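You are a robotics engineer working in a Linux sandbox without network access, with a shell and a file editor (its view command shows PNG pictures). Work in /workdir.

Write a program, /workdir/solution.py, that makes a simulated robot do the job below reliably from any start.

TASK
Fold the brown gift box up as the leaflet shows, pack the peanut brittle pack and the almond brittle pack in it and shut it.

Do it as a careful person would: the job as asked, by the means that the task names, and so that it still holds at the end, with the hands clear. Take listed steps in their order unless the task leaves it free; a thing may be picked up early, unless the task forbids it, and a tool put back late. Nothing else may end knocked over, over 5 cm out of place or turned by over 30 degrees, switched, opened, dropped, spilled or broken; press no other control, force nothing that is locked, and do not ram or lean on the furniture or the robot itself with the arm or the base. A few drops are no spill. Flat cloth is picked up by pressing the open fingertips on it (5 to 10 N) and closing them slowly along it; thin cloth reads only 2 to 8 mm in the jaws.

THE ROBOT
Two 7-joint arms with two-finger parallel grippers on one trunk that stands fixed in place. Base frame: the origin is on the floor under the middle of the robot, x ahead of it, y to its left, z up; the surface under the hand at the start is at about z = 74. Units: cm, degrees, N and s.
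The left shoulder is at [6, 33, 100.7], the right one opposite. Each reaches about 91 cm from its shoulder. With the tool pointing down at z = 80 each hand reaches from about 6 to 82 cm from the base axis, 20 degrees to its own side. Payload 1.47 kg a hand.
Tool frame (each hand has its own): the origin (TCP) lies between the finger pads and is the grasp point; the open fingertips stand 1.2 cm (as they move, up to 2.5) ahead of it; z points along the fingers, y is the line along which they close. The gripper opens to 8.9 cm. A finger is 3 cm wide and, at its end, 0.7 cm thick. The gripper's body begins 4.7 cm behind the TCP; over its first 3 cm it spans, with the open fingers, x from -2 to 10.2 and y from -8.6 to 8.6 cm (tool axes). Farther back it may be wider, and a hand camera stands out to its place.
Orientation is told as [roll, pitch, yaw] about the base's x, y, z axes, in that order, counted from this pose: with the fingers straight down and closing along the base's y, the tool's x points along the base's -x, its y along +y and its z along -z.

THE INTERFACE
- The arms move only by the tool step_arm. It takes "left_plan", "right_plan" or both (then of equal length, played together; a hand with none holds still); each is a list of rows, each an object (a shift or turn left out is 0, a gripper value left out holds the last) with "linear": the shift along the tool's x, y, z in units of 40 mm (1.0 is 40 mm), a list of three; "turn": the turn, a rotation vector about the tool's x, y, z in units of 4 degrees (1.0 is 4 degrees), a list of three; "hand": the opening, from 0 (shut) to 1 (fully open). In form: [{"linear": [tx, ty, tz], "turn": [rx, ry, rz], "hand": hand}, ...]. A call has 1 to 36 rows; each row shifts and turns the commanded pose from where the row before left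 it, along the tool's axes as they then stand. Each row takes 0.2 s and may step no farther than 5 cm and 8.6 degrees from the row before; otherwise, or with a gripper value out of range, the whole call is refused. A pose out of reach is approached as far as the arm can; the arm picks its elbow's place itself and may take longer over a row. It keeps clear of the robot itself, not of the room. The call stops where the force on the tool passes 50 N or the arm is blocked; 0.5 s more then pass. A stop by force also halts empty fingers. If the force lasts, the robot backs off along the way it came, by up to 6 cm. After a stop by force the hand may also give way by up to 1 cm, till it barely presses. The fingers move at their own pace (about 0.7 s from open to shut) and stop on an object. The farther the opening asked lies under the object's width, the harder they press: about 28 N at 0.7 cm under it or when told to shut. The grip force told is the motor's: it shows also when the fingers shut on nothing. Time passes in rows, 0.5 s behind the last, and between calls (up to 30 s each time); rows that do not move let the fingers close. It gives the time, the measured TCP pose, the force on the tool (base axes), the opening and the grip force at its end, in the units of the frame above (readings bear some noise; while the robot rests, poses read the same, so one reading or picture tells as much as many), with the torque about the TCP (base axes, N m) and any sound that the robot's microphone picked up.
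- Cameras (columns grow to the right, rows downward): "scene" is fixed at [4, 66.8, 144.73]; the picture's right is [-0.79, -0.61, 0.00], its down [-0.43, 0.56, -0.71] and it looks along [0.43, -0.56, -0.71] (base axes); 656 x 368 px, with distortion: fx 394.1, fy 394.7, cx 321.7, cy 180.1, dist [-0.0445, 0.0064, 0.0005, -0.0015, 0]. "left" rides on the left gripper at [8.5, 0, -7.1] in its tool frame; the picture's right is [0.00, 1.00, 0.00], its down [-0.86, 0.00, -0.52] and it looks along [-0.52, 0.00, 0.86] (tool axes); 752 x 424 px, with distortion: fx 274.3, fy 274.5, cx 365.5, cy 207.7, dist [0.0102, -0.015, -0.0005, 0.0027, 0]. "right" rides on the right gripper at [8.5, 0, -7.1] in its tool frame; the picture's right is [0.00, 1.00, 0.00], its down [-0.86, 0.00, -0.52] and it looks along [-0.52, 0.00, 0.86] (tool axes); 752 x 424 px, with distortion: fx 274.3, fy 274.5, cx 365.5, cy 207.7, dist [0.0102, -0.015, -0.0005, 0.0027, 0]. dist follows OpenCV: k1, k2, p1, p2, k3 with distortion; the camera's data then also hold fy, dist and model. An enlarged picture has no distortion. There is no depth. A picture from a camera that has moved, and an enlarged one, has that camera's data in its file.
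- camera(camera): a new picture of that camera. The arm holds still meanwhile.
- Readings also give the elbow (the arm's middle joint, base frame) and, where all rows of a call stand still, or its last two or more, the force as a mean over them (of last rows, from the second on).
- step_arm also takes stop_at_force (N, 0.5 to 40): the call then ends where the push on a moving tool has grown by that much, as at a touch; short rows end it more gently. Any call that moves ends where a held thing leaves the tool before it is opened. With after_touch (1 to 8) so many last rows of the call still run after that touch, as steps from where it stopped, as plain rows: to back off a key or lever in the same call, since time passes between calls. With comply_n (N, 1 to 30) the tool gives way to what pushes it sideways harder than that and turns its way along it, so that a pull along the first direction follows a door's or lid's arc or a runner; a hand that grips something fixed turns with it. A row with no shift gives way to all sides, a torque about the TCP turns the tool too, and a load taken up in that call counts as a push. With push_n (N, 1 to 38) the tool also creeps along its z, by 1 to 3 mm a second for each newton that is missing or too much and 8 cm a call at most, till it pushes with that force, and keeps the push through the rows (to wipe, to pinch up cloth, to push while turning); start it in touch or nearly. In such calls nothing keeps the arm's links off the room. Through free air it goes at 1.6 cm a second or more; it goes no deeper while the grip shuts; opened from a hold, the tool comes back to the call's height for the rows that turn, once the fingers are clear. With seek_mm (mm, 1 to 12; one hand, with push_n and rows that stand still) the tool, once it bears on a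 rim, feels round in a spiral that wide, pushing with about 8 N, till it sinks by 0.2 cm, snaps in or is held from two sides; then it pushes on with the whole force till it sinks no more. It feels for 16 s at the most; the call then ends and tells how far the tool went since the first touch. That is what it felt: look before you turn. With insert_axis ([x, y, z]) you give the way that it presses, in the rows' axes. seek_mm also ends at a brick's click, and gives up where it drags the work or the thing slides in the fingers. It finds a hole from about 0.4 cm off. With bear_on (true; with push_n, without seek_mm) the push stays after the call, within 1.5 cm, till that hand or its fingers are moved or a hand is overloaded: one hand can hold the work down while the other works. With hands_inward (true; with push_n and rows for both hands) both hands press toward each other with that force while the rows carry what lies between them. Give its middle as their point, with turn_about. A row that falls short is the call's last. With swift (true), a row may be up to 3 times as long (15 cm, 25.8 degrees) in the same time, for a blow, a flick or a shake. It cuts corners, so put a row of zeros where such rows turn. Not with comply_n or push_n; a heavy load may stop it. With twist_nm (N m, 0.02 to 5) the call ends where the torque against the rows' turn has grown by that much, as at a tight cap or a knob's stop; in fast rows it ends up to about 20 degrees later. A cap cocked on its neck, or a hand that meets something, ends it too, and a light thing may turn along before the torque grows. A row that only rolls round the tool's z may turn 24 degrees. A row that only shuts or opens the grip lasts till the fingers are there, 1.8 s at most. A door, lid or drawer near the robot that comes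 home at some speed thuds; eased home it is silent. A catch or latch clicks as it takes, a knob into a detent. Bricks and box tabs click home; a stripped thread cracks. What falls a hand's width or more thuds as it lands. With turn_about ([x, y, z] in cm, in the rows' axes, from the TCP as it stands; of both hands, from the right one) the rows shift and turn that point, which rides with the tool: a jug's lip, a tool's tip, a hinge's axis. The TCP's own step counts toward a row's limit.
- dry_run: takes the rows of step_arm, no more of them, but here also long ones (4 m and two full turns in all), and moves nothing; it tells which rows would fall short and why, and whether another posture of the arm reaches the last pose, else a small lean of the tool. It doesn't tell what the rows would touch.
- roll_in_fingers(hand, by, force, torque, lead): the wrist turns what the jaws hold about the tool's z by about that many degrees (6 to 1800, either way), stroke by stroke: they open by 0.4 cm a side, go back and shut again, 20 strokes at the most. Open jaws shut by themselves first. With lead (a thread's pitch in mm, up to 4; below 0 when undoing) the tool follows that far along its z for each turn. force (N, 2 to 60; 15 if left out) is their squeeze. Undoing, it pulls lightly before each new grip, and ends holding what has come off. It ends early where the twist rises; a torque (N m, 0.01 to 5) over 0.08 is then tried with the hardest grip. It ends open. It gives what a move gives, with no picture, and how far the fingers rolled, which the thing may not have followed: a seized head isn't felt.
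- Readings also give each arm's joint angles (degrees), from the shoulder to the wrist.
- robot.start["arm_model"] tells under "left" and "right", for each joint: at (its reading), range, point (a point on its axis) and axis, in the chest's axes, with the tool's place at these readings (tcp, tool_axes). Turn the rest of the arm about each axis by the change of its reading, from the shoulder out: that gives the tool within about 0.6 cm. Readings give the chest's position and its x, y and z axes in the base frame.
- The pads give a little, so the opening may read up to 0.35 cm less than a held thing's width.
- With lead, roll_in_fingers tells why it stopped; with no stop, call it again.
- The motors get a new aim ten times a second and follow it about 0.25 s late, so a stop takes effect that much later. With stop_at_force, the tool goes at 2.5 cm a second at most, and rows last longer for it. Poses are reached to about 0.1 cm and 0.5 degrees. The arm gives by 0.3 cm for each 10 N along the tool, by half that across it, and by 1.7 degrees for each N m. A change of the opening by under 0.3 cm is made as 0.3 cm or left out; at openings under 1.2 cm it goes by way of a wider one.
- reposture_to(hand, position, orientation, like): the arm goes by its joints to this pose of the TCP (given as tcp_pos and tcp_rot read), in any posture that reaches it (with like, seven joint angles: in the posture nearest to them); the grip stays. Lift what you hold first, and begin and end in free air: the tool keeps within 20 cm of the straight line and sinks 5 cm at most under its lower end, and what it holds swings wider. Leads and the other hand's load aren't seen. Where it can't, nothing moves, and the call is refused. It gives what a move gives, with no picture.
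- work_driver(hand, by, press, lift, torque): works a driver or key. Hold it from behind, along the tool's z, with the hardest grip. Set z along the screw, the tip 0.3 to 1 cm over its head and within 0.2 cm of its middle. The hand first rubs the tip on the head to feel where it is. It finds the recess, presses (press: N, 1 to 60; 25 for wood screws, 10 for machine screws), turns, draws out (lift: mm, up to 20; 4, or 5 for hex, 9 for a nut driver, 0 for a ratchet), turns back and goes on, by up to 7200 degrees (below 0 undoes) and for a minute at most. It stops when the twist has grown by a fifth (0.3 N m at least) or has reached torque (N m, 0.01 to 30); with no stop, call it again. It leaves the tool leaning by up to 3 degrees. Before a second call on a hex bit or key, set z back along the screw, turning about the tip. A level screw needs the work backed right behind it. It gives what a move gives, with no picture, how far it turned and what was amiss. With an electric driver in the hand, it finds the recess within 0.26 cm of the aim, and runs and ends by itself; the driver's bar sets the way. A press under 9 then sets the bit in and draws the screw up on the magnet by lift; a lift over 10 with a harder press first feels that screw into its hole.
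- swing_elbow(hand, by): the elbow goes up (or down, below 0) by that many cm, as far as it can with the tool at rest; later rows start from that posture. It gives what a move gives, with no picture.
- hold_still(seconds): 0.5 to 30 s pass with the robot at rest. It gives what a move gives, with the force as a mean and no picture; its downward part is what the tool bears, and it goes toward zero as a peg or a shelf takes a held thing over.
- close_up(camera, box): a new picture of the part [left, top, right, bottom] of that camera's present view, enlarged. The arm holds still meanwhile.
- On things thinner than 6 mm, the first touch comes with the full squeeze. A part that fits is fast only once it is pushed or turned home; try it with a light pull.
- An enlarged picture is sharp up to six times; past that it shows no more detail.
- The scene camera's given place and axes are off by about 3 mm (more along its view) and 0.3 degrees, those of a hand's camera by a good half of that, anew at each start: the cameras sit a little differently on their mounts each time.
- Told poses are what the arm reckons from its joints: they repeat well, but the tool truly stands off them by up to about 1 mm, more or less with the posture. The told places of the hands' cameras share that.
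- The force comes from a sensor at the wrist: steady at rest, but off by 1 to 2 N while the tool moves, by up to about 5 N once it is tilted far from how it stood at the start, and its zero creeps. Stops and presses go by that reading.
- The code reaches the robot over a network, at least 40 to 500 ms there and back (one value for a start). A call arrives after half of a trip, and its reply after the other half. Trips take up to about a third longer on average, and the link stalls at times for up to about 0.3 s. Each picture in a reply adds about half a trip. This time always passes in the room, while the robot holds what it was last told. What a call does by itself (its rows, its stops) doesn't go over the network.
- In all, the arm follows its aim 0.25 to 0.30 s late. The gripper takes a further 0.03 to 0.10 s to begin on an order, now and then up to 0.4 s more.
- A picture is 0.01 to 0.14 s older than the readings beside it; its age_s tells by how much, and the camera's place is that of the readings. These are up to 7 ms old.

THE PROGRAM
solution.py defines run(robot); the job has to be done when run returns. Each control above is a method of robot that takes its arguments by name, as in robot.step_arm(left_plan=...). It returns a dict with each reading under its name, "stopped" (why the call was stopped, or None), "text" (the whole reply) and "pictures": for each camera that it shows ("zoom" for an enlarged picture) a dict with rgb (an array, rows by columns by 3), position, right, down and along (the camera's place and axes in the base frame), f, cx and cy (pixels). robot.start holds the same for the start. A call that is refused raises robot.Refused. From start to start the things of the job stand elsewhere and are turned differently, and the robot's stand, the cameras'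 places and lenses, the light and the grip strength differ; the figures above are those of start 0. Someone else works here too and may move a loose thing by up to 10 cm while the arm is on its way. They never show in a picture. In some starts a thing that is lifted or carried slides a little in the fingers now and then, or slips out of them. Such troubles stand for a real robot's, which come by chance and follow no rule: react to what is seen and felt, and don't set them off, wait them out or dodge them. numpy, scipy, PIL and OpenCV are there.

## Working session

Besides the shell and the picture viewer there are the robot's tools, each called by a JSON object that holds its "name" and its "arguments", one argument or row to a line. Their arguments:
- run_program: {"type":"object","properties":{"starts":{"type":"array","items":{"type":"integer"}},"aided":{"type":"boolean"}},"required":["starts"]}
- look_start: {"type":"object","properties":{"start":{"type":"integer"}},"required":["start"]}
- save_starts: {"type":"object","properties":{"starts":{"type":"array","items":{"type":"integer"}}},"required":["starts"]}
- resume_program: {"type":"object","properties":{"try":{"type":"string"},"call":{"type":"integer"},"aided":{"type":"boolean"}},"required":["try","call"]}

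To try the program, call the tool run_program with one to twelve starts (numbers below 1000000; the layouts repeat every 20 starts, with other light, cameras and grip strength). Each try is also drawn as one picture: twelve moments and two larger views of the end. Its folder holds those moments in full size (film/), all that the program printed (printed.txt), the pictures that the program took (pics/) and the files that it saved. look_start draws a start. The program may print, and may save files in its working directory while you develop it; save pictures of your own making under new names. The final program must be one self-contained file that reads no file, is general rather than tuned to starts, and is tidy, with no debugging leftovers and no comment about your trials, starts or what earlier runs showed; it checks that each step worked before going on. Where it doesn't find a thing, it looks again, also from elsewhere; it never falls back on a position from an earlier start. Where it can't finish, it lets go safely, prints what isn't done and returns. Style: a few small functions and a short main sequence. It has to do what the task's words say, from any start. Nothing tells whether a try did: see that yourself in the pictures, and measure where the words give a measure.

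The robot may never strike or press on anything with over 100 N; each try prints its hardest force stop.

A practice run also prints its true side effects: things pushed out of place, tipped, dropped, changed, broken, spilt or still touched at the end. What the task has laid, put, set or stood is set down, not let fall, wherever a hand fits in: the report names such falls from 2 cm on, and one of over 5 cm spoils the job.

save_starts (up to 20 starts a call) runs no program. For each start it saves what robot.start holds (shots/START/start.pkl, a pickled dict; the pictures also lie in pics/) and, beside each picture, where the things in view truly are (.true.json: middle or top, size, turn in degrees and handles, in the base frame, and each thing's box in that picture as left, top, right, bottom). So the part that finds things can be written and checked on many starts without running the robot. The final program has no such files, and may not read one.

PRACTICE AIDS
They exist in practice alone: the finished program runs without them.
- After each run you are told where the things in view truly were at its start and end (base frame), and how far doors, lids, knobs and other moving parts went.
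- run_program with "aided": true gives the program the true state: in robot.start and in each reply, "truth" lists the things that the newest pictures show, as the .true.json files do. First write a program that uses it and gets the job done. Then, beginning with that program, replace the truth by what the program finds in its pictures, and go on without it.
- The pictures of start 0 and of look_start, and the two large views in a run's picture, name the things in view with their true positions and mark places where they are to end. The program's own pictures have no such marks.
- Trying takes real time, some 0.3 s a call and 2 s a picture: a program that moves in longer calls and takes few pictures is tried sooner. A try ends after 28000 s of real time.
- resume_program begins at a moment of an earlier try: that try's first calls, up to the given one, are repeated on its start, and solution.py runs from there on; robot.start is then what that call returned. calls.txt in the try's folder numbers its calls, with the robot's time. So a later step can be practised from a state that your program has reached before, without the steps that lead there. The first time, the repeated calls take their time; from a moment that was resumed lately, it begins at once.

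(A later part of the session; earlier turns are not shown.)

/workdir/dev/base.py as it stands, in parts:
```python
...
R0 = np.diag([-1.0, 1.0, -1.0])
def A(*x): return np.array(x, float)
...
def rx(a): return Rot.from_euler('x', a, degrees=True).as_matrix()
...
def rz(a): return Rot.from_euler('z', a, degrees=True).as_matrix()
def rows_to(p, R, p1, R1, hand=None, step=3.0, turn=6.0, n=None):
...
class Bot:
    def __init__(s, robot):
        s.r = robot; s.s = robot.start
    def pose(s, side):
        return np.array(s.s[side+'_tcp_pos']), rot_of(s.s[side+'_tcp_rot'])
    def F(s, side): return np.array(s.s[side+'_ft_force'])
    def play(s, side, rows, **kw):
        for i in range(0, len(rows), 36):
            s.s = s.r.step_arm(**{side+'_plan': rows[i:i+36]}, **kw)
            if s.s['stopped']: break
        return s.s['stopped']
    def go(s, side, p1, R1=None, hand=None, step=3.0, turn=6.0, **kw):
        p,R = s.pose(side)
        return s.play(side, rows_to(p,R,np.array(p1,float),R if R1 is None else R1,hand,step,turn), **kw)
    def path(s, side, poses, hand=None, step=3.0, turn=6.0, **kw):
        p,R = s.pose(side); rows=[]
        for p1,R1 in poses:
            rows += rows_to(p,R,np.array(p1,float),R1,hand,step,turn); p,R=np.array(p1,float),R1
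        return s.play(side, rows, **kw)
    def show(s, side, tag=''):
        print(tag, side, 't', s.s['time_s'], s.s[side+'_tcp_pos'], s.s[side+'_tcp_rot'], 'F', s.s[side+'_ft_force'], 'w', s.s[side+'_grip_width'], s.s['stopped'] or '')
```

{"name": "run_program", "arguments": {
  "starts": [0],
  "aided": true
}}

```text
start 0: the program ran to its end; ended at 138 s after 87 calls; force stops 0; side effects: none; picture: runs/004_start0/film.png
truly, at the start (base frame, cm): brown gift box middle [40.0, 13.7, 74.1], turned 7.0 degrees; peanut brittle pack middle [53.2, -29.4, 75.7], turned 146.0 degrees; brown gift box inside top [39.9, 13.8, 74.3], turned 7.0 degrees; almond brittle pack middle [45.4, -24.2, 75.7], turned 146.0 degrees; brown gift box right side middle [50.8, 15.1, 74.1], turned to 0.0 degrees (shut 90.0, open 0.0); brittle board middle [49.3, -26.8, 74.4], turned 146.0 degrees; brown gift box front wall middle [41.2, 3.8, 74.1], turned to -0.0 degrees (shut 90.0, open 0.0); brown gift box right front ear middle [52.1, 5.0, 74.1], turned to -0.0 degrees (shut 90.0, open 0.0); brown gift box wall top middle [41.6, 1.3, 74.1], turned to -0.0 degrees (shut 90.0, open 0.0); brown gift box inner wall middle [41.9, -1.3, 74.1], turned to 0.0 degrees (shut 90.0, open 0.0); brown gift box back wall middle [38.7, 23.5, 74.1], turned to -0.0 degrees (shut 90.0, open 0.0); brown gift box right back ear middle [49.5, 24.8, 74.1], turned to 0.0 degrees (shut 90.0, open 0.0); brown gift box left side middle [29.1, 12.3, 74.1], turned to 0.0 degrees (shut 90.0, open 0.0); brown gift box left front ear middle [30.5, 2.2, 74.1], turned to -0.0 degrees (shut 90.0, open 0.0); brown gift box left back ear middle [27.9, 22.1, 74.1], turned to 0.0 degrees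 (shut 90.0, open 0.0); brown gift box lid middle [37.5, 32.8, 74.1], turned to 0.0 degrees (shut 90.0, open 0.0)
truly, at the end (base frame, cm): brown gift box middle [39.3, 13.8, 74.2], turned 7.0 degrees; peanut brittle pack middle [53.2, -29.4, 75.7], turned 146.0 degrees; brown gift box inside top [39.3, 13.9, 74.3], turned 7.0 degrees; almond brittle pack middle [45.4, -24.2, 75.7], turned 146.0 degrees; brown gift box right side middle [50.2, 15.2, 74.2], turned to 0.0 degrees (shut 90.0, open 0.0); brown gift box front wall middle [40.6, 3.9, 74.2], turned to 0.0 degrees (shut 90.0, open 0.0); brown gift box right front ear middle [51.5, 5.1, 74.2], turned to 0.0 degrees (shut 90.0, open 0.0); brown gift box wall top middle [41.0, 1.3, 74.1], turned to 0.0 degrees (shut 90.0, open 0.0); brown gift box right back ear middle [48.9, 24.9, 74.2], turned to 0.0 degrees (shut 90.0, open 0.0); brown gift box inner wall middle [41.3, -1.2, 74.2], turned to 0.0 degrees (shut 90.0, open 0.0); brown gift box back wall middle [38.0, 23.6, 74.2], turned to -0.0 degrees (shut 90.0, open 0.0); brown gift box left side middle [28.5, 12.3, 74.2], turned to 0.0 degrees (shut 90.0, open 0.0); brown gift box left front ear middle [29.8, 2.2, 74.2], turned to 0.0 degrees (shut 90.0, open 0.0); brown gift box left back ear middle [27.3, 22.1, 74.2], turned to 0.0 degrees (shut 90.0, open 0.0); brown gift box lid middle [36.8, 32.9, 74.1], turned to 0.0 degrees (shut 90.0, open 0.0); brown gift box right lid wing middle [46.6, 34.5, 74.2], turned to 0.0 degrees (shut 90.0, open 0.0)
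truly, parts that move: brown gift box right side turns from 90 (shut) to 0 (open) degrees: 0 at the start, 0 to 0 on the way, 0 at the end; brown gift box front wall turns from 90 (shut) to 0 (open) degrees: -0 at the start, -0 to -0 on the way, 0 at the end; brown gift box right front ear turns from 90 (shut) to 0 (open) degrees: -0 at the start, -0 to -0 on the way, 0 at the end; brown gift box wall top turns from 90 (shut) to 0 (open) degrees: -0 at the start, -0 to -0 on the way, 0 at the end; brown gift box inner wall turns from 90 (shut) to 0 (open) degrees: 0 at the start, 0 to 0 on the way, 0 at the end; brown gift box back wall turns from 90 (shut) to 0 (open) degrees: -0 at the start, -0.1 to -0 on the way, -0 at the end; brown gift box right back ear turns from 90 (shut) to 0 (open) degrees: 0 at the start, 0 to 0 on the way, 0 at the end; brown gift box left side turns from 90 (shut) to 0 (open) degrees: 0 at the start, 0 to 0 on the way, 0 at the end
open h 1.23 n [-0. -0.  1.] dF [ 0.1 -0.5  0. ]
half h 2.37 n [-0. -0.  1.] dF [-0.1  0.   0.6]
shut h 2.43 n [ 0. -0.  1.] dF [ 0.1 -0.2  0.3]
roll10 h 2.46 n [-0.   -0.18  0.98] dF [-0.4 -0.1  0.3]
roll25 h 2.4 n [-0.01 -0.42  0.91] dF [-0.1  0.1  0.5]
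roll40 h 2.18 n [-0.   -0.64  0.76] dF [-0.1  0.5  0.3]
roll50 h 2.06 n [-0.   -0.77  0.64] dF [0.  0.  0.4]
pitch-10 h 2.68 n [ 0.18 -0.    0.98] dF [-0.5  0.2 -0.1]
pitch-25 h 2.84 n [0.42 0.   0.91] dF [0.1 0.  0.1]
pitch-40 h 2.84 n [ 0.64 -0.    0.76] dF [ 0.  -0.4 -0.5]
pitch-55 h 4.35 n [0.82 0.   0.58] dF [-0.7  0.9 -1.5]
pitch-70 h 6.33 n [ 0.9  -0.    0.43] dF [-17.1   3.1 -39.3]
press left t 122.5 [58.09, 30.07, 76.43] [0.3, 0.0, 0.2] F [-3.4, 0.1, 7.6] w 0.0 
time_s: 122.5
left_tcp_pos: [58.09, 30.07, 76.43]
left_tcp_rot: [0.3, 0.0, 0.2]
left_ft_force: [-3.4, 0.1, 7.6]
left_wrist_torque: [0.06, 0.09, 0.01]
left_grip_width: 0.0
left_grip_force: 22.8
left_joint angles: [-25.1, 31.5, 29.6, 115.5, -24.6, 39.1, -159.5]
left_elbow: [24.51, 38.8, 123.29]
right_tcp_pos: [43.66, -31.84, 104.86]
right_tcp_rot: [0.0, 0.0, 0.0]
right_ft_force: [0.3, 0.3, -0.5]
right_wrist_torque: [-0.06, 0.04, 0.01]
right_grip_width: 8.87
right_grip_force: 0.0
right_joint angles: [62.5, -32.6, -47.2, 122.3, -23.5, 81.9, -156.3]
right_elbow: [3.48, -46.11, 127.32]
left joints allow a turn about the tool's z of: [40.0, -360.0]
chest position: [-0.04, -0.01, 100.71]
chest axes: [[1.0, 0.0, 0.0002], [0.0, 1.0, 0.0001], [-0.0002, -0.0001, 1.0]]
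still left t 123.9 [58.09, 30.07, 76.43] [0.3, 0.0, 0.2] F [-3.6, 0.4, 7.7] w 0.0 
still left t 125.2 [58.09, 30.07, 76.43] [0.3, 0.0, 0.2] F [-3.5, 0.2, 7.6] w 0.0 
still left t 126.6 [58.09, 30.07, 76.43] [0.3, 0.0, 0.2] F [-3.5, 0.1, 7.7] w 0.0 
0.04 down left t 127.5 [58.09, 30.07, 76.43] [0.3, 0.0, 0.2] F [-2.9, 0.6, 8.4] w 0.0 
0.04 down left t 128.5 [58.09, 30.07, 76.43] [0.3, 0.0, 0.2] F [-4.0, 0.8, 9.5] w 0.0 
0.04 down left t 129.4 [58.09, 30.07, 76.43] [0.3, 0.0, 0.2] F [-3.8, 0.8, 10.3] w 0.0 
0.2 side left t 130.4 [58.09, 30.08, 76.43] [0.1, 0.0, 0.1] F [-4.5, -2.2, 10.2] w 0.0 
0.2 side left t 131.3 [58.11, 30.1, 76.43] [-0.1, 0.0, -0.1] F [-3.9, -3.7, 9.8] w 0.0 
0.2 side left t 132.3 [58.18, 30.2, 76.43] [-0.2, -0.1, -0.1] F [-1.9, -5.1, 8.8] w 0.0 
other moves left t 133.2 [58.18, 30.2, 76.43] [-0.2, -0.1, -0.1] F [-1.8, -5.2, 8.8] w 0.0 
every row is in reach
```

```bash
cd /workdir; cat runs/004*/printed.txt
```

```text
open h 1.23 n [-0. -0.  1.] dF [ 0.1 -0.5  0. ]
half h 2.37 n [-0. -0.  1.] dF [-0.1  0.   0.6]
shut h 2.43 n [ 0. -0.  1.] dF [ 0.1 -0.2  0.3]
roll10 h 2.46 n [-0.   -0.18  0.98] dF [-0.4 -0.1  0.3]
roll25 h 2.4 n [-0.01 -0.42  0.91] dF [-0.1  0.1  0.5]
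roll40 h 2.18 n [-0.   -0.64  0.76] dF [-0.1  0.5  0.3]
roll50 h 2.06 n [-0.   -0.77  0.64] dF [0.  0.  0.4]
pitch-10 h 2.68 n [ 0.18 -0.    0.98] dF [-0.5  0.2 -0.1]
pitch-25 h 2.84 n [0.42 0.   0.91] dF [0.1 0.  0.1]
pitch-40 h 2.84 n [ 0.64 -0.    0.76] dF [ 0.  -0.4 -0.5]
pitch-55 h 4.35 n [0.82 0.   0.58] dF [-0.7  0.9 -1.5]
pitch-70 h 6.33 n [ 0.9  -0.    0.43] dF [-17.1   3.1 -39.3]
press left t 122.5 [58.09, 30.07, 76.43] [0.3, 0.0, 0.2] F [-3.4, 0.1, 7.6] w 0.0 
time_s: 122.5
left_tcp_pos: [58.09, 30.07, 76.43]
left_tcp_rot: [0.3, 0.0, 0.2]
left_ft_force: [-3.4, 0.1, 7.6]
left_wrist_torque: [0.06, 0.09, 0.01]
left_grip_width: 0.0
left_grip_force: 22.8
left_joint angles: [-25.1, 31.5, 29.6, 115.5, -24.6, 39.1, -159.5]
left_elbow: [24.51, 38.8, 123.29]
right_tcp_pos: [43.66, -31.84, 104.86]
right_tcp_rot: [0.0, 0.0, 0.0]
right_ft_force: [0.3, 0.3, -0.5]
right_wrist_torque: [-0.06, 0.04, 0.01]
right_grip_width: 8.87
right_grip_force: 0.0
right_joint angles: [62.5, -32.6, -47.2, 122.3, -23.5, 81.9, -156.3]
right_elbow: [3.48, -46.11, 127.32]
left joints allow a turn about the tool's z of: [40.0, -360.0]
chest position: [-0.04, -0.01, 100.71]
chest axes: [[1.0, 0.0, 0.0002], [0.0, 1.0, 0.0001], [-0.0002, -0.0001, 1.0]]
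still left t 123.9 [58.09, 30.07, 76.43] [0.3, 0.0, 0.2] F [-3.6, 0.4, 7.7] w 0.0 
still left t 125.2 [58.09, 30.07, 76.43] [0.3, 0.0, 0.2] F [-3.5, 0.2, 7.6] w 0.0 
still left t 126.6 [58.09, 30.07, 76.43] [0.3, 0.0, 0.2] F [-3.5, 0.1, 7.7] w 0.0 
0.04 down left t 127.5 [58.09, 30.07, 76.43] [0.3, 0.0, 0.2] F [-2.9, 0.6, 8.4] w 0.0 
0.04 down left t 128.5 [58.09, 30.07, 76.43] [0.3, 0.0, 0.2] F [-4.0, 0.8, 9.5] w 0.0 
0.04 down left t 129.4 [58.09, 30.07, 76.43] [0.3, 0.0, 0.2] F [-3.8, 0.8, 10.3] w 0.0 
0.2 side left t 130.4 [58.09, 30.08, 76.43] [0.1, 0.0, 0.1] F [-4.5, -2.2, 10.2] w 0.0 
0.2 side left t 131.3 [58.11, 30.1, 76.43] [-0.1, 0.0, -0.1] F [-3.9, -3.7, 9.8] w 0.0 
0.2 side left t 132.3 [58.18, 30.2, 76.43] [-0.2, -0.1, -0.1] F [-1.9, -5.1, 8.8] w 0.0 
other moves left t 133.2 [58.18, 30.2, 76.43] [-0.2, -0.1, -0.1] F [-1.8, -5.2, 8.8] w 0.0 
every row is in reach
```

```bash
cd /workdir; cat >> dev/base.py <<'E'
    def truth(s):
        return {t['name'].replace('brown gift box','').strip() or 'box': t for t in (s.s.get('truth') or [])} if not isinstance(s.s.get('truth'), dict) else {t['name'].replace('brown gift box','').strip() or 'box': t for t in s.s['truth']['things']}
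    def ang(s, tag=''):
        T = s.truth()
        ab = lambda n: ''.join(w[0] for w in n.split()).upper()
        print(tag, 'box', T.get('box',{}).get('centre'), T.get('box',{}).get('yaw'), T.get('box',{}).get('tilt'), ' '.join(f"{ab(n)}={t['now']:.0f}" for n,t in sorted(T.items()) if 'now' in t and abs(t['now'])>0.5))
TIP = 2.43
E
cat > dev/e1.py <<'E'
def run(robot):
    b = Bot(robot)
    B = rz(7.3); C = A(40,13.7,74)
    W = lambda u,v,z: C + B@A(u,v,z)
    tcp = lambda tip,R: tip - R[:,2]*TIP
    RL = B@rx(-22)@rz(270)@R0
    RR = B@rz(90)@R0
    b.path('left', [(W(-2,14,22), rz(a)@R0) for a in (90,180,277)], 0.0, turn=8)
    b.go('left', tcp(W(-2,5,3),RL), RL); b.show('left')
    b.go('left', tcp(W(-2,5,0.2),RL), RL, step=0.4); b.show('left')
    b.go('right', tcp(W(14.5,-3,8),RR), RR, 0.0); 
    b.go('right', tcp(W(14.5,-3,0.8),RR), RR, 0.0)
    b.go('right', tcp(W(14.5,-3,0.06),RR), RR, step=0.3); b.show('right')
    robot.close_up(camera='scene', box=[230,100,430,260])
    robot.camera(camera='left')
    b.ang('before')
    b.go('right', tcp(W(13.05+0.6-0.35,-3,0.06),RR), RR, step=0.2); b.show('right'); b.ang('pressed')
    for th in (5,10,20,30,45,60,75,90,105,120):
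        r = 4.1 if th<=30 else 3.6
        t = np.radians(th)
        b.go('right', tcp(W(8.6+r*np.cos(t)+0.6,-3,0.06+r*np.sin(t)),RR), RR, step=0.3); b.show('right',th); b.ang()
        if th in (20,90): robot.camera(camera='left')
    b.go('right', tcp(W(12,-3,6),RR), RR, step=1); b.ang('released')
    b.s=robot.camera(camera='scene'); b.ang('pic')
    for i in range(3):
        b.s=robot.hold_still(seconds=4); b.ang('wait')
E
cat dev/base.py dev/e1.py > solution.py
```

```text
(no output)
```

{"name": "run_program", "arguments": {
  "starts": [0],
  "aided": true
}}

```text
start 0: the program ran to its end; ended at 134 s after 39 calls; force stops 0; side effects: gift box is still touched; picture: runs/005_start0/film.png
truly, at the start (base frame, cm): brown gift box middle [40.0, 13.7, 74.1], turned 7.0 degrees; peanut brittle pack middle [53.2, -29.4, 75.7], turned 146.0 degrees; brown gift box inside top [39.9, 13.8, 74.3], turned 7.0 degrees; almond brittle pack middle [45.4, -24.2, 75.7], turned 146.0 degrees; brown gift box right side middle [50.8, 15.1, 74.1], turned to 0.0 degrees (shut 90.0, open 0.0); brittle board middle [49.3, -26.8, 74.4], turned 146.0 degrees; brown gift box front wall middle [41.2, 3.8, 74.1], turned to -0.0 degrees (shut 90.0, open 0.0); brown gift box right front ear middle [52.1, 5.0, 74.1], turned to -0.0 degrees (shut 90.0, open 0.0); brown gift box wall top middle [41.6, 1.3, 74.1], turned to -0.0 degrees (shut 90.0, open 0.0); brown gift box inner wall middle [41.9, -1.3, 74.1], turned to 0.0 degrees (shut 90.0, open 0.0); brown gift box back wall middle [38.7, 23.5, 74.1], turned to -0.0 degrees (shut 90.0, open 0.0); brown gift box right back ear middle [49.5, 24.8, 74.1], turned to 0.0 degrees (shut 90.0, open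 0.0); brown gift box left side middle [29.1, 12.3, 74.1], turned to 0.0 degrees (shut 90.0, open 0.0); brown gift box left front ear middle [30.5, 2.2, 74.1], turned to -0.0 degrees (shut 90.0, open 0.0); brown gift box left back ear middle [27.9, 22.1, 74.1], turned to 0.0 degrees (shut 90.0, open 0.0); brown gift box lid middle [37.5, 32.8, 74.1], turned to 0.0 degrees (shut 90.0, open 0.0)
truly, at the end (base frame, cm): brown gift box middle [40.2, 13.6, 74.1], turned 7.0 degrees; brown gift box inside top [40.2, 13.8, 74.3], turned 7.0 degrees; almond brittle pack middle [45.4, -24.2, 75.7], turned 146.0 degrees; brown gift box back wall middle [39.0, 23.5, 74.1], turned to 0.0 degrees (shut 90.0, open 0.0); brown gift box right front ear middle [52.3, 4.8, 74.2], turned to -0.0 degrees (shut 90.0, open 0.0); brown gift box left back ear middle [28.2, 22.1, 74.2], turned to 0.0 degrees (shut 90.0, open 0.0); brown gift box left side middle [29.4, 12.3, 74.2], turned to 0.0 degrees (shut 90.0, open 0.0); brown gift box right side middle [51.1, 14.9, 74.2], turned to 0.0 degrees (shut 90.0, open 0.0); brown gift box right back ear middle [49.8, 24.7, 74.2], turned to 0.0 degrees (shut 90.0, open 0.0); brown gift box lid middle [37.9, 32.8, 74.2], turned to -0.0 degrees (shut 90.0, open 0.0); brown gift box front wall middle [41.4, 3.7, 74.2], turned to -0.0 degrees (shut 90.0, open 0.0); brown gift box wall top middle [41.7, 1.2, 74.2], turned to -0.0 degrees (shut 90.0, open 0.0); brown gift box inner wall middle [42.1, -1.4, 74.2], turned to 0.0 degrees (shut 90.0, open 0.0); brown gift box left lid wing middle [28.0, 31.9, 74.1], turned to 0.0 degrees (shut 90.0, open 0.0); brown gift box right lid wing middle [47.7, 34.3, 74.2], turned to -0.0 degrees (shut 90.0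, open 0.0); brown gift box left front ear middle [30.6, 2.2, 74.2], turned to -0.0 degrees (shut 90.0, open 0.0)
truly, parts that move: brown gift box right side turns from 90 (shut) to 0 (open) degrees: 0 at the start, 0 to 0 on the way, 0 at the end; brown gift box front wall turns from 90 (shut) to 0 (open) degrees: -0 at the start, -0 to -0 on the way, -0 at the end; brown gift box right front ear turns from 90 (shut) to 0 (open) degrees: -0 at the start, -0 to -0 on the way, -0 at the end; brown gift box wall top turns from 90 (shut) to 0 (open) degrees: -0 at the start, -0 to -0 on the way, -0 at the end; brown gift box inner wall turns from 90 (shut) to 0 (open) degrees: 0 at the start, 0 to 0 on the way, 0 at the end; brown gift box back wall turns from 90 (shut) to 0 (open) degrees: -0 at the start, -0 to -0 on the way, 0 at the end; brown gift box right back ear turns from 90 (shut) to 0 (open) degrees: 0 at the start, 0 to 0 on the way, 0 at the end; brown gift box left side turns from 90 (shut) to 0 (open) degrees: 0 at the start, 0 to 0 on the way, 0 at the end
 left t 11.0 [37.22, 19.37, 79.27] [0.0, -22.0, -82.8] F [0.5, 0.1, 0.3] w 0.0 
 left t 13.4 [37.22, 19.26, 77.07] [0.0, -21.9, -82.9] F [-5.5, 0.7, 18.0] w 0.0 
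 right t 28.2 [54.13, 1.09, 84.19] [1.0, 0.8, 69.2] F [0.1, 0.1, 0.0] w 0.0 
before box [40.1, 13.6, 74.1] 7.0 0 
 right t 44.3 [58.16, -0.45, 78.95] [0.2, 0.5, 63.7] F [0.0, 0.1, -0.3] w 0.0 
pressed box [40.2, 13.6, 74.1] 7.0 0 
5 right t 51.0 [58.67, -0.22, 78.46] [-0.5, 0.2, 63.3] F [0.2, 0.2, -0.1] w 0.0 
 box [40.2, 13.6, 74.1] 7.0 0 
10 right t 56.3 [59.05, -0.07, 78.26] [-1.2, 0.0, 63.2] F [0.1, 0.3, -0.5] w 0.0 
 box [40.2, 13.6, 74.1] 7.0 0 
20 right t 62.2 [59.43, 0.08, 78.16] [-1.8, -0.2, 63.2] F [0.0, 0.1, -0.3] w 0.0 
 box [40.2, 13.6, 74.1] 7.0 0 
30 right t 69.7 [59.6, 0.58, 78.26] [-2.5, -1.1, 63.5] F [0.0, 0.5, -0.5] w 0.0 
 box [40.2, 13.6, 74.1] 7.0 0 
45 right t 78.0 [59.29, 1.27, 78.42] [-3.2, -1.3, 64.4] F [0.0, 0.5, -0.4] w 0.0 
 box [40.2, 13.6, 74.1] 7.0 0 
60 right t 85.9 [58.87, 2.05, 78.97] [-3.9, -1.6, 65.4] F [0.1, 0.3, -0.3] w 0.0 
 box [40.2, 13.6, 74.1] 7.0 0 
75 right t 93.6 [58.07, 2.82, 79.23] [-4.2, -2.0, 66.9] F [0.1, 0.6, -0.5] w 0.0 
 box [40.2, 13.6, 74.1] 7.0 0 
90 right t 101.3 [57.33, 3.43, 79.52] [-4.2, -2.1, 68.4] F [0.2, 0.6, -0.3] w 0.0 
 box [40.2, 13.6, 74.1] 7.0 0 
105 right t 109.9 [56.49, 3.96, 79.76] [-4.2, -2.1, 69.9] F [0.1, 0.7, -0.3] w 0.0 
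 box [40.2, 13.6, 74.1] 7.0 0 
120 right t 118.4 [55.77, 4.34, 79.9] [-4.3, -2.1, 70.9] F [-0.1, 0.5, -0.5] w 0.0 
 box [40.2, 13.6, 74.1] 7.0 0 
released box [40.2, 13.6, 74.1] 7.0 0 
pic box [40.2, 13.6, 74.1] 7.0 0 
wait box [40.2, 13.6, 74.1] 7.0 0 
wait box [40.2, 13.6, 74.1] 7.0 0 
wait box [40.2, 13.6, 74.1] 7.0 0
```

View /workdir/runs/005_start0/film.png

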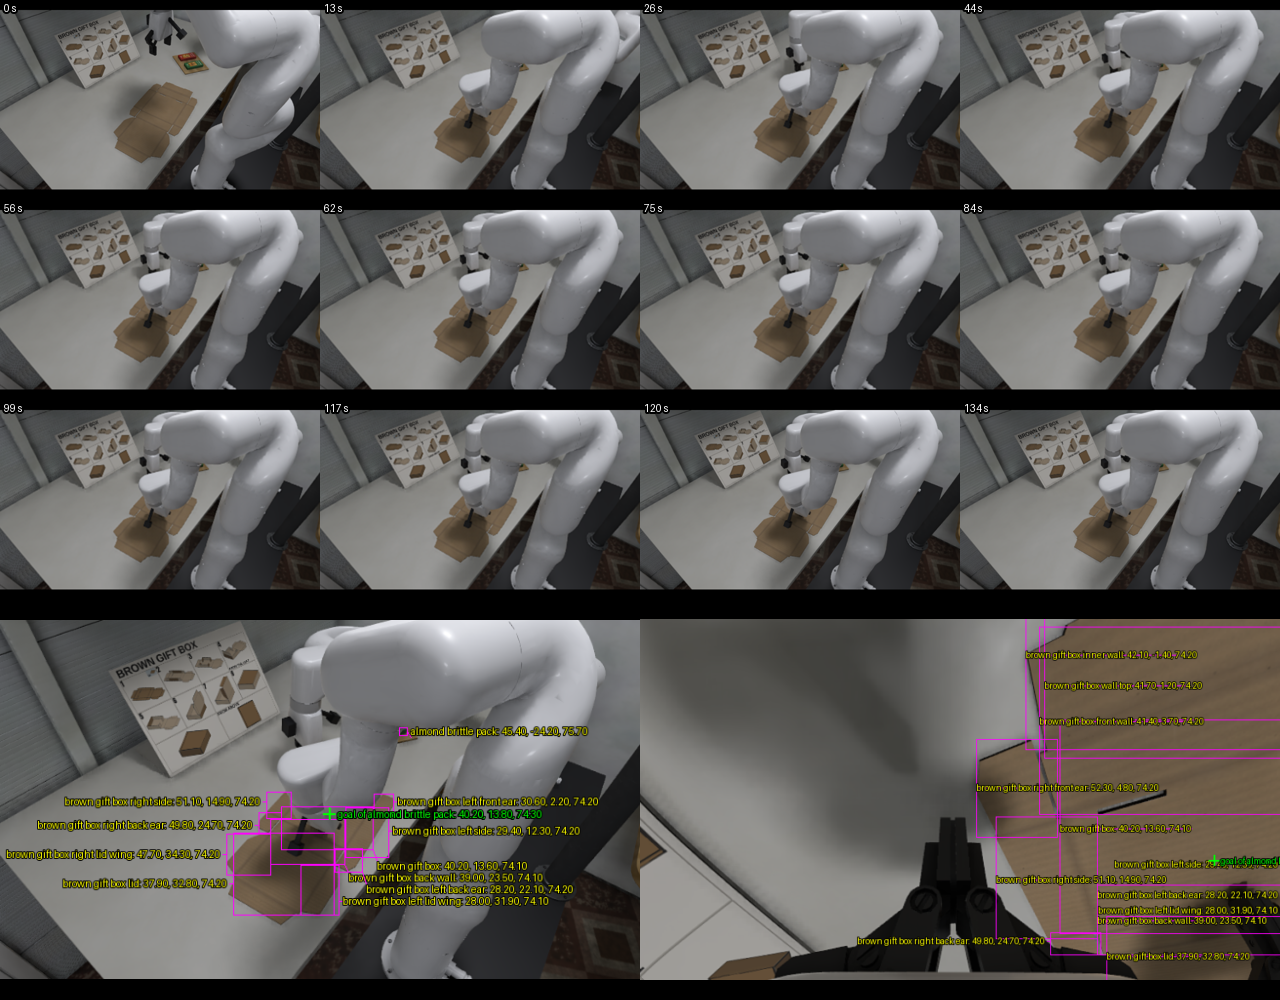

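```bash
cd /workdir; ls runs/005_start0/pics runs/005_start0/film; cat runs/005_start0/calls.txt | head -12
```

```text
runs/005_start0/film:
00_0s.png
01_13s.png
02_26s.png
03_44s.png
04_56s.png
05_62s.png
06_75s.png
07_84s.png
08_99s.png
09_117s.png
10_120s.png
11_134s.png

runs/005_start0/pics:
000_left.json
000_left.png
000_right.json
000_right.png
000_scene.json
000_scene.png
012_zoom.json
012_zoom.png
013_left.json
013_left.png
027_left.json
027_left.png
043_left.json
043_left.png
051_scene.json
051_scene.png
1 7.9 s step_arm
2 8.9 s step_arm
3 11.0 s step_arm
4 13.4 s step_arm
5 17.0 s step_arm
6 17.9 s step_arm
7 25.9 s step_arm
8 28.2 s step_arm
9 28.5 s close_up
10 28.8 s camera
11 36.9 s step_arm
12 44.3 s step_arm
```

```bash
cd /workdir; cat > dev/e1.py <<'E'
def run(robot):
    b = Bot(robot)
    B = rz(7.3); C = A(40,13.7,74)
    W = lambda u,v,z: C + B@A(u,v,z)
    tcp = lambda tip,R: tip - R[:,2]*TIP
    print(b.s['text'])
    print(b.s.keys())
    for yaw in (0,45,90,135,180):
      for tilt in (0,20):
        RR = B@rx(tilt)@rz(yaw)@R0
        p,R=b.pose('right')
        rows=rows_to(p,R,tcp(W(14.5,-3,8),RR),RR,step=3,turn=8)
        r=robot.dry_run(right_plan=rows)
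        print(yaw,tilt,len(rows),r['text'], {k:v for k,v in r.items() if k not in('text','truth')})
    RR = B@rz(90)@R0
    b.go('right', tcp(W(14.5,-3,8),RR), RR, 0.0); print(b.s['text'])
    robot.camera(camera='scene')
E
cat dev/base.py dev/e1.py > solution.py
```

```text
(no output)
```

{"name": "resume_program", "arguments": {
  "try": "runs/005_start0",
  "call": 4,
  "aided": true
}}

```text
start 0: the program ran to its end; ended at 20 s after 12 calls; force stops 0; side effects: gift box is still touched; picture: runs/006_start0/film.png
truly, at the start (base frame, cm): brown gift box middle [40.0, 13.7, 74.1], turned 7.0 degrees; peanut brittle pack middle [53.2, -29.4, 75.7], turned 146.0 degrees; brown gift box inside top [39.9, 13.8, 74.3], turned 7.0 degrees; almond brittle pack middle [45.4, -24.2, 75.7], turned 146.0 degrees; brown gift box right side middle [50.8, 15.1, 74.1], turned to 0.0 degrees (shut 90.0, open 0.0); brittle board middle [49.3, -26.8, 74.4], turned 146.0 degrees; brown gift box front wall middle [41.2, 3.8, 74.1], turned to -0.0 degrees (shut 90.0, open 0.0); brown gift box right front ear middle [52.1, 5.0, 74.1], turned to -0.0 degrees (shut 90.0, open 0.0); brown gift box wall top middle [41.6, 1.3, 74.1], turned to -0.0 degrees (shut 90.0, open 0.0); brown gift box inner wall middle [41.9, -1.3, 74.1], turned to 0.0 degrees (shut 90.0, open 0.0); brown gift box back wall middle [38.7, 23.5, 74.1], turned to -0.0 degrees (shut 90.0, open 0.0); brown gift box right back ear middle [49.5, 24.8, 74.1], turned to 0.0 degrees (shut 90.0, open 0.0); brown gift box left side middle [29.1, 12.3, 74.1], turned to 0.0 degrees (shut 90.0, open 0.0); brown gift box left front ear middle [30.5, 2.2, 74.1], turned to -0.0 degrees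 (shut 90.0, open 0.0); brown gift box left back ear middle [27.9, 22.1, 74.1], turned to 0.0 degrees (shut 90.0, open 0.0); brown gift box lid middle [37.5, 32.8, 74.1], turned to 0.0 degrees (shut 90.0, open 0.0)
truly, at the end (base frame, cm): brown gift box middle [40.0, 13.7, 74.1], turned 7.0 degrees; peanut brittle pack middle [53.2, -29.4, 75.7], turned 146.0 degrees; brown gift box inside top [40.0, 13.8, 74.3], turned 7.0 degrees; almond brittle pack middle [45.4, -24.2, 75.7], turned 146.0 degrees; brown gift box back wall middle [38.8, 23.5, 74.1], turned to 0.0 degrees (shut 90.0, open 0.0); brown gift box left back ear middle [28.0, 22.0, 74.1], turned to 0.0 degrees (shut 90.0, open 0.0); brown gift box left side middle [29.2, 12.3, 74.1], turned to 0.0 degrees (shut 90.0, open 0.0); brown gift box right back ear middle [49.6, 24.8, 74.1], turned to 0.0 degrees (shut 90.0, open 0.0); brown gift box lid middle [37.6, 32.8, 74.2], turned to -0.0 degrees (shut 90.0, open 0.0); brown gift box right side middle [50.9, 15.0, 74.2], turned to 0.0 degrees (shut 90.0, open 0.0); brown gift box right front ear middle [52.2, 5.0, 74.2], turned to -0.0 degrees (shut 90.0, open 0.0); brown gift box left lid wing middle [27.7, 31.8, 74.2], turned to 0.0 degrees (shut 90.0, open 0.0); brown gift box front wall middle [41.3, 3.8, 74.2], turned to -0.0 degrees (shut 90.0, open 0.0); brown gift box right lid wing middle [47.4, 34.4, 74.2], turned to -0.0 degrees (shut 90.0, open 0.0); brown gift box left front ear middle [30.5, 2.2, 74.2], turned to -0.0 degrees (shut 90.0, open 0.0); brown gift box inner wall middle [42.0, -1.3, 74.2], turned to -0.0 degrees (shut 90.0, open 0.0)
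truly, parts that move: brown gift box right side turns from 90 (shut) to 0 (open) degrees: 0 at the start, 0 to 0 on the way, 0 at the end; brown gift box front wall turns from 90 (shut) to 0 (open) degrees: -0 at the start, -0 to -0 on the way, -0 at the end; brown gift box right front ear turns from 90 (shut) to 0 (open) degrees: -0 at the start, -0 to -0 on the way, -0 at the end; brown gift box wall top turns from 90 (shut) to 0 (open) degrees: -0 at the start, -0 to -0 on the way, -0 at the end; brown gift box inner wall turns from 90 (shut) to 0 (open) degrees: 0 at the start, 0 to 0 on the way, -0 at the end; brown gift box back wall turns from 90 (shut) to 0 (open) degrees: -0 at the start, -0 to -0 on the way, 0 at the end; brown gift box right back ear turns from 90 (shut) to 0 (open) degrees: 0 at the start, 0 to 0 on the way, 0 at the end; brown gift box left side turns from 90 (shut) to 0 (open) degrees: 0 at the start, 0 to 0 on the way, 0 at the end
her posture of the arm reaches the last pose)', 'pictures': {}}
90 20 17 right hand would fall short: row 13, 14, 15, 16, 17 (row 13: joint 7 at its end (1 is at the shoulder); short by 1.2 cm and 3.0 degrees; another posture of the arm reaches the last pose) {'stopped': None, 'right hand would fall short': 'row 13, 14, 15, 16, 17 (row 13: joint 7 at its end (1 is at the shoulder); short by 1.2 cm and 3.0 degrees; another posture of the arm reaches the last pose)', 'pictures': {}}
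135 0 18 right hand would fall short: row 10, 11, 12, 13, 14, 15, 16, 17, 18 (row 10: joint 7 at its end (1 is at the shoulder); short by 2.1 cm and 6.0 degrees; another posture of the arm reaches the last pose) {'stopped': None, 'right hand would fall short': 'row 10, 11, 12, 13, 14, 15, 16, 17, 18 (row 10: joint 7 at its end (1 is at the shoulder); short by 2.1 cm and 6.0 degrees; another posture of the arm reaches the last pose)', 'pictures': {}}
135 20 18 right hand would fall short: row 10, 11, 12, 13, 14, 15, 16, 17, 18 (row 10: joint 7 at its end (1 is at the shoulder); short by 2.3 cm and 7.0 degrees; another posture of the arm reaches the last pose) {'stopped': None, 'right hand would fall short': 'row 10, 11, 12, 13, 14, 15, 16, 17, 18 (row 10: joint 7 at its end (1 is at the shoulder); short by 2.3 cm and 7.0 degrees; another posture of the arm reaches the last pose)', 'pictures': {}}
180 0 22 every row is in reach {'stopped': None, 'every row is in reach': '', 'pictures': {}}
180 20 22 every row is in reach {'stopped': None, 'every row is in reach': '', 'pictures': {}}
time_s: 19.8
left_tcp_pos: [37.3, 19.25, 77.06]
left_tcp_rot: [0.1, -21.9, -82.9]
left_ft_force: [-4.7, 0.3, 17.4]
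left_wrist_torque: [0.14, 0.14, 0.03]
left_grip_width: 0.0
left_grip_force: 21.7
left_joint angles: [-14.3, 0.0, 34.5, 157.6, 59.6, 22.6, 61.5]
left_elbow: [10.89, 31.21, 130.0]
right_tcp_pos: [52.03, 1.13, 89.66]
right_tcp_rot: [-0.1, 0.0, 72.3]
right_ft_force: [0.2, 0.3, 0.0]
right_wrist_torque: [-0.05, 0.03, 0.01]
right_grip_width: 0.0
right_grip_force: 23.0
right_joint angles: [164.7, -89.3, -70.6, 92.1, -88.7, 109.3, -175.3]
right_elbow: [35.49, -36.01, 102.81]
right hand out of reach, approached as far as the arm can: row 13 (row 13: joint 7 at its end (1 is at the shoulder); short by 1.0 cm and 2.0 degrees)
right joints allow a turn about the tool's z of: [350.0, 0.0]
chest position: [-0.05, -0.01, 100.71]
chest axes: [[1.0, 0.0, 0.0004], [0.0, 1.0, 0.0001], [-0.0004, -0.0001, 1.0]]
```

```bash
cd /workdir; cat >> dev/base.py <<'E'
def rpy_of(R): return Rot.from_matrix(R@R0.T).as_euler('xyz', degrees=True).tolist()
def repose(b, side, p, R, yaw):
    sg = 1 if side=='left' else -1
    az = np.degrees(np.arctan2(33-sg*p[1], p[0]-6))
    like = [az, 15, 0, 110, 0, 80, float(np.clip(-180+az+sg*yaw,-170,170))]
    b.s = b.r.reposture_to(hand=side, position=list(map(float,p)), orientation=rpy_of(R), like=like)
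    print('repose', side, b.s[side+'_joint angles'], b.s['stopped'])
E
cat > dev/e1.py <<'E'
def run(robot):
    b = Bot(robot)
    B = rz(7.3); C = A(40,13.7,74)
    W = lambda u,v,z: C + B@A(u,v,z)
    tcp = lambda tip,R: tip - R[:,2]*TIP
    RR = B@rz(90)@R0
    b.play('right',[{'hand':0}])
    repose(b,'right',A(48,-15,100),RR,-263)
    b.go('right', tcp(W(14.5,-3,8),RR), RR, 0.0); 
    b.go('right', tcp(W(14.5,-3,0.8),RR), RR, 0.0)
    b.go('right', tcp(W(14.5,-3,0.06),RR), RR, step=0.3); b.show('right'); print(b.s['text'])
    robot.camera(camera='left')
    b.ang('before')
    b.go('right', tcp(W(13.05+0.6-0.35,-3,0.06),RR), RR, step=0.2); b.show('right'); b.ang('pressed')
    for th in (5,10,20,30,45,60,75,90,105,120):
        r = 4.1 if th<=30 else 3.6
        t = np.radians(th)
        b.go('right', tcp(W(8.6+r*np.cos(t)+0.6,-3,0.06+r*np.sin(t)),RR), RR, step=0.3); b.show('right',th); b.ang()
        if th in (20,90): robot.camera(camera='left')
    b.go('right', tcp(W(12,-3,6),RR), RR, step=1); b.ang('released')
    b.s=robot.camera(camera='scene'); b.ang('pic')
    for i in range(2):
        b.s=robot.hold_still(seconds=4); b.ang('wait')
E
cat dev/base.py dev/e1.py > solution.py
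```

```text
(no output)
```

{"name": "resume_program", "arguments": {
  "try": "runs/005_start0",
  "call": 4,
  "aided": true
}}

```text
start 0: the program ran to its end; ended at 56 s after 23 calls; force stops 0; side effects: gift box is still touched; picture: runs/007_start0/film.png
truly, at the start (base frame, cm): brown gift box middle [40.0, 13.7, 74.1], turned 7.0 degrees; peanut brittle pack middle [53.2, -29.4, 75.7], turned 146.0 degrees; brown gift box inside top [39.9, 13.8, 74.3], turned 7.0 degrees; almond brittle pack middle [45.4, -24.2, 75.7], turned 146.0 degrees; brown gift box right side middle [50.8, 15.1, 74.1], turned to 0.0 degrees (shut 90.0, open 0.0); brittle board middle [49.3, -26.8, 74.4], turned 146.0 degrees; brown gift box front wall middle [41.2, 3.8, 74.1], turned to -0.0 degrees (shut 90.0, open 0.0); brown gift box right front ear middle [52.1, 5.0, 74.1], turned to -0.0 degrees (shut 90.0, open 0.0); brown gift box wall top middle [41.6, 1.3, 74.1], turned to -0.0 degrees (shut 90.0, open 0.0); brown gift box inner wall middle [41.9, -1.3, 74.1], turned to 0.0 degrees (shut 90.0, open 0.0); brown gift box back wall middle [38.7, 23.5, 74.1], turned to -0.0 degrees (shut 90.0, open 0.0); brown gift box right back ear middle [49.5, 24.8, 74.1], turned to 0.0 degrees (shut 90.0, open 0.0); brown gift box left side middle [29.1, 12.3, 74.1], turned to 0.0 degrees (shut 90.0, open 0.0); brown gift box left front ear middle [30.5, 2.2, 74.1], turned to -0.0 degrees (shut 90.0, open 0.0); brown gift box left back ear middle [27.9, 22.1, 74.1], turned to 0.0 degrees (shut 90.0, open 0.0); brown gift box lid middle [37.5, 32.8, 74.1], turned to 0.0 degrees (shut 90.0, open 0.0)
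truly, at the end (base frame, cm): brown gift box middle [40.2, 13.6, 74.1], turned 7.0 degrees; brown gift box inside top [40.1, 13.8, 74.3], turned 7.0 degrees; almond brittle pack middle [45.4, -24.2, 75.7], turned 146.0 degrees; brown gift box back wall middle [38.9, 23.5, 74.1], turned to 0.0 degrees (shut 90.0, open 0.0); brown gift box right side middle [51.0, 15.0, 74.2], turned to 0.0 degrees (shut 90.0, open 0.0); brown gift box left back ear middle [28.1, 22.1, 74.2], turned to 0.0 degrees (shut 90.0, open 0.0); brown gift box left side middle [29.3, 12.3, 74.2], turned to 0.0 degrees (shut 90.0, open 0.0); brown gift box right front ear middle [52.2, 4.8, 74.2], turned to 0.0 degrees (shut 90.0, open 0.0); brown gift box right back ear middle [49.8, 24.7, 74.2], turned to 0.0 degrees (shut 90.0, open 0.0); brown gift box lid middle [37.8, 32.8, 74.2], turned to -0.0 degrees (shut 90.0, open 0.0); brown gift box front wall middle [41.4, 3.8, 74.2], turned to -0.0 degrees (shut 90.0, open 0.0); brown gift box left lid wing middle [27.9, 31.9, 74.1], turned to 0.0 degrees (shut 90.0, open 0.0); brown gift box wall top middle [41.7, 1.2, 74.2], turned to -0.0 degrees (shut 90.0, open 0.0); brown gift box right lid wing middle [47.6, 34.3, 74.2], turned to -0.0 degrees (shut 90.0, open 0.0); brown gift box left front ear middle [30.6, 2.2, 74.2], turned to -0.0 degrees (shut 90.0, open 0.0); brown gift box inner wall middle [42.0, -1.3, 74.2], turned to -0.0 degrees (shut 90.0, open 0.0)
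truly, parts that move: brown gift box right side turns from 90 (shut) to 0 (open) degrees: 0 at the start, 0 to 0 on the way, 0 at the end; brown gift box front wall turns from 90 (shut) to 0 (open) degrees: -0 at the start, -0 to -0 on the way, -0 at the end; brown gift box right front ear turns from 90 (shut) to 0 (open) degrees: -0 at the start, -0 to -0 on the way, 0 at the end; brown gift box wall top turns from 90 (shut) to 0 (open) degrees: -0 at the start, -0 to -0 on the way, -0 at the end; brown gift box inner wall turns from 90 (shut) to 0 (open) degrees: 0 at the start, 0 to 0 on the way, -0 at the end; brown gift box back wall turns from 90 (shut) to 0 (open) degrees: -0 at the start, -0 to -0 on the way, 0 at the end; brown gift box right back ear turns from 90 (shut) to 0 (open) degrees: 0 at the start, 0 to 0 on the way, 0 at the end; brown gift box left side turns from 90 (shut) to 0 (open) degrees: 0 at the start, 0 to 0 on the way, 0 at the end
repose right [31.0, -3.7, -7.6, 115.6, -0.6, 68.0, 106.4] None
 right t 27.0 [54.72, 12.46, 76.46] [0.0, -0.4, 97.3] F [0.1, -0.1, 0.2] w 0.0 
time_s: 27.0
left_tcp_pos: [37.34, 19.25, 77.08]
left_tcp_rot: [0.2, -21.9, -83.0]
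left_ft_force: [-3.7, 0.6, 16.6]
left_wrist_torque: [0.11, 0.12, 0.02]
left_grip_width: 0.0
left_grip_force: 22.1
left_joint angles: [-14.3, 0.1, 34.5, 157.5, 59.6, 22.5, 61.4]
left_elbow: [11.01, 31.2, 130.0]
right_tcp_pos: [54.72, 12.46, 76.46]
right_tcp_rot: [0.0, -0.4, 97.3]
right_ft_force: [0.1, -0.1, 0.2]
right_wrist_torque: [0.02, 0.0, 0.01]
right_grip_width: 0.0
right_grip_force: 22.2
right_joint angles: [43.0, 52.6, -0.1, 72.4, 0.5, 54.9, 125.3]
right_elbow: [25.39, -14.99, 114.3]
right joints allow a turn about the tool's z of: [60.0, -320.0]
chest position: [-0.05, -0.01, 100.71]
chest axes: [[1.0, 0.0, 0.0003], [0.0, 1.0, 0.0001], [-0.0003, -0.0001, 1.0]]
before box [40.1, 13.6, 74.1] 7.0 0 
 right t 29.3 [53.77, 12.5, 76.71] [-0.4, 0.2, 97.2] F [1.9, -0.3, 2.9] w 0.0 
pressed box [40.1, 13.6, 74.1] 7.0 0 
5 right t 30.2 [53.39, 12.41, 76.73] [0.2, -0.1, 97.2] F [0.7, 0.1, 3.1] w 0.0 
 box [40.1, 13.6, 74.1] 7.0 0 
10 right t 31.4 [53.45, 12.36, 77.03] [0.4, 0.0, 97.2] F [-0.1, -0.2, -0.2] w 0.0 
 box [40.1, 13.6, 74.1] 7.0 0 
20 right t 32.8 [53.38, 12.36, 77.94] [-0.4, 0.2, 97.7] F [-0.1, 0.0, -0.2] w 0.0 
 box [40.1, 13.6, 74.1] 7.0 0 
30 right t 34.5 [52.96, 12.38, 78.52] [0.3, 0.0, 97.2] F [0.0, -0.3, -0.2] w 0.0 
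 box [40.1, 13.6, 74.1] 7.0 0 
45 right t 36.0 [52.02, 12.24, 79.06] [-0.2, -0.2, 97.2] F [0.0, -0.1, 0.0] w 0.0 
 box [40.1, 13.6, 74.1] 7.0 0 
60 right t 37.6 [51.35, 12.13, 79.6] [0.2, 0.0, 97.2] F [0.1, -0.1, 0.0] w 0.0 
 box [40.1, 13.6, 74.1] 7.0 0 
75 right t 39.1 [50.45, 12.01, 79.98] [-0.2, 0.4, 97.6] F [0.1, 0.0, -0.1] w 0.0 
 box [40.1, 13.6, 74.1] 7.0 0 
90 right t 40.7 [49.47, 11.89, 80.1] [0.1, -0.1, 97.1] F [0.3, 0.0, -0.3] w 0.0 
 box [40.1, 13.6, 74.1] 7.0 0 
105 right t 42.6 [48.55, 11.77, 79.92] [0.1, 0.0, 97.1] F [0.4, 0.0, -0.1] w 0.0 
 box [40.1, 13.6, 74.1] 7.0 0 
120 right t 43.9 [47.78, 11.63, 79.68] [0.0, -0.1, 97.7] F [0.2, 0.0, -0.1] w 0.0 
 box [40.1, 13.6, 74.1] 7.0 0 
released box [40.1, 13.6, 74.1] 7.0 0 
pic box [40.1, 13.6, 74.1] 7.0 0 
wait box [40.2, 13.6, 74.1] 7.0 0 
wait box [40.2, 13.6, 74.1] 7.0 0
```

```bash
cd /workdir; python3 - <<'E'
s=open('dev/base.py').read()
s=s.replace("""        s.r = robot; s.s = robot.start
    def pose(s, side):
""","""        s.r = robot; s.s = robot.start; s.cmd = {}
        s.sync('left'); s.sync('right')
    def sync(s, side): s.cmd[side] = s.meas(side)
    def pose(s, side): return s.cmd[side]
    def meas(s, side):
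""")
s=s.replace("""            if s.s['stopped']: break
        return s.s['stopped']
""","""            if s.s['stopped'] or 'out of reach' in s.s['text']:
                print('   !!', s.s['stopped'], [l for l in s.s['text'].split('\\n') if 'reach' in l]); s.sync(side); break
            p,R = s.cmd[side]
            for r in rows[i:i+36]:
                p = p + R@np.array(r.get('linear',[0,0,0]))*4; R = R@Rot.from_rotvec(np.radians(r.get('turn',[0,0,0]))*4).as_matrix()
            s.cmd[side] = p,R
            snd = [l for l in s.s['text'].split('\\n') if 'sound' in l or 'heard' in l or 'click' in l]
            if snd: print('   ##', snd)
        return s.s['stopped']
""")
s=s.replace("    print('repose'","    b.cmd[side]=(np.array(p,float),R)\n    print('repose'")
s=s.replace("s.s[side+'_tcp_pos'], s.s[side+'_tcp_rot'], 'F'","s.s[side+'_tcp_pos'], 'err', s.meas(side)[0]-s.cmd[side][0], 'F'")
open('dev/base.py','w').write(s)
E
cat > dev/e1.py <<'E'
def run(robot):
    b = Bot(robot)
    B = rz(7.3); C = A(40.1,13.65,74)
    W = lambda u,v,z: C + B@A(u,v,z)
    tcp = lambda tip,R: tip - R[:,2]*TIP
    RR = B@rz(180)@R0
    b.play('right',[{'hand':0}])
    repose(b,'right',A(48,-15,100),RR,-173)
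    b.go('right', tcp(W(15.5,-3,8),RR), RR, 0.0); 
    b.go('right', tcp(W(15.5,-3,0.8),RR), RR, 0.0)
    b.go('right', tcp(W(15.5,-3,-0.05),RR), RR, step=0.3); b.show('right')
    robot.camera(camera='left')
    robot.close_up(camera='right', box=[300,210,430,283])
    b.ang('before')
    for d in (0.1,-0.1,-0.25,-0.4):
        b.go('right', tcp(W(13.05+1.5+d,-3,-0.05),RR), RR, step=0.2); b.show('right'); b.ang('pressed')
    for th in (5,10,20,30,45,60,75,90,105,120):
        r = 4.05 if th<=30 else 3.6
        t = np.radians(th)
        b.go('right', tcp(W(8.6+r*np.cos(t)+1.5,-3,0.0+r*np.sin(t)),RR), RR, step=0.3); b.show('right',th); b.ang()
        if th in (20,90): robot.camera(camera='left')
    b.go('right', tcp(W(13,-3,6),RR), RR, step=1); b.ang('released')
    b.s=robot.camera(camera='scene'); b.ang('pic')
    for i in range(2):
        b.s=robot.hold_still(seconds=4); b.ang('wait')
E
cat dev/base.py dev/e1.py > solution.py
```

```text
(no output)
```

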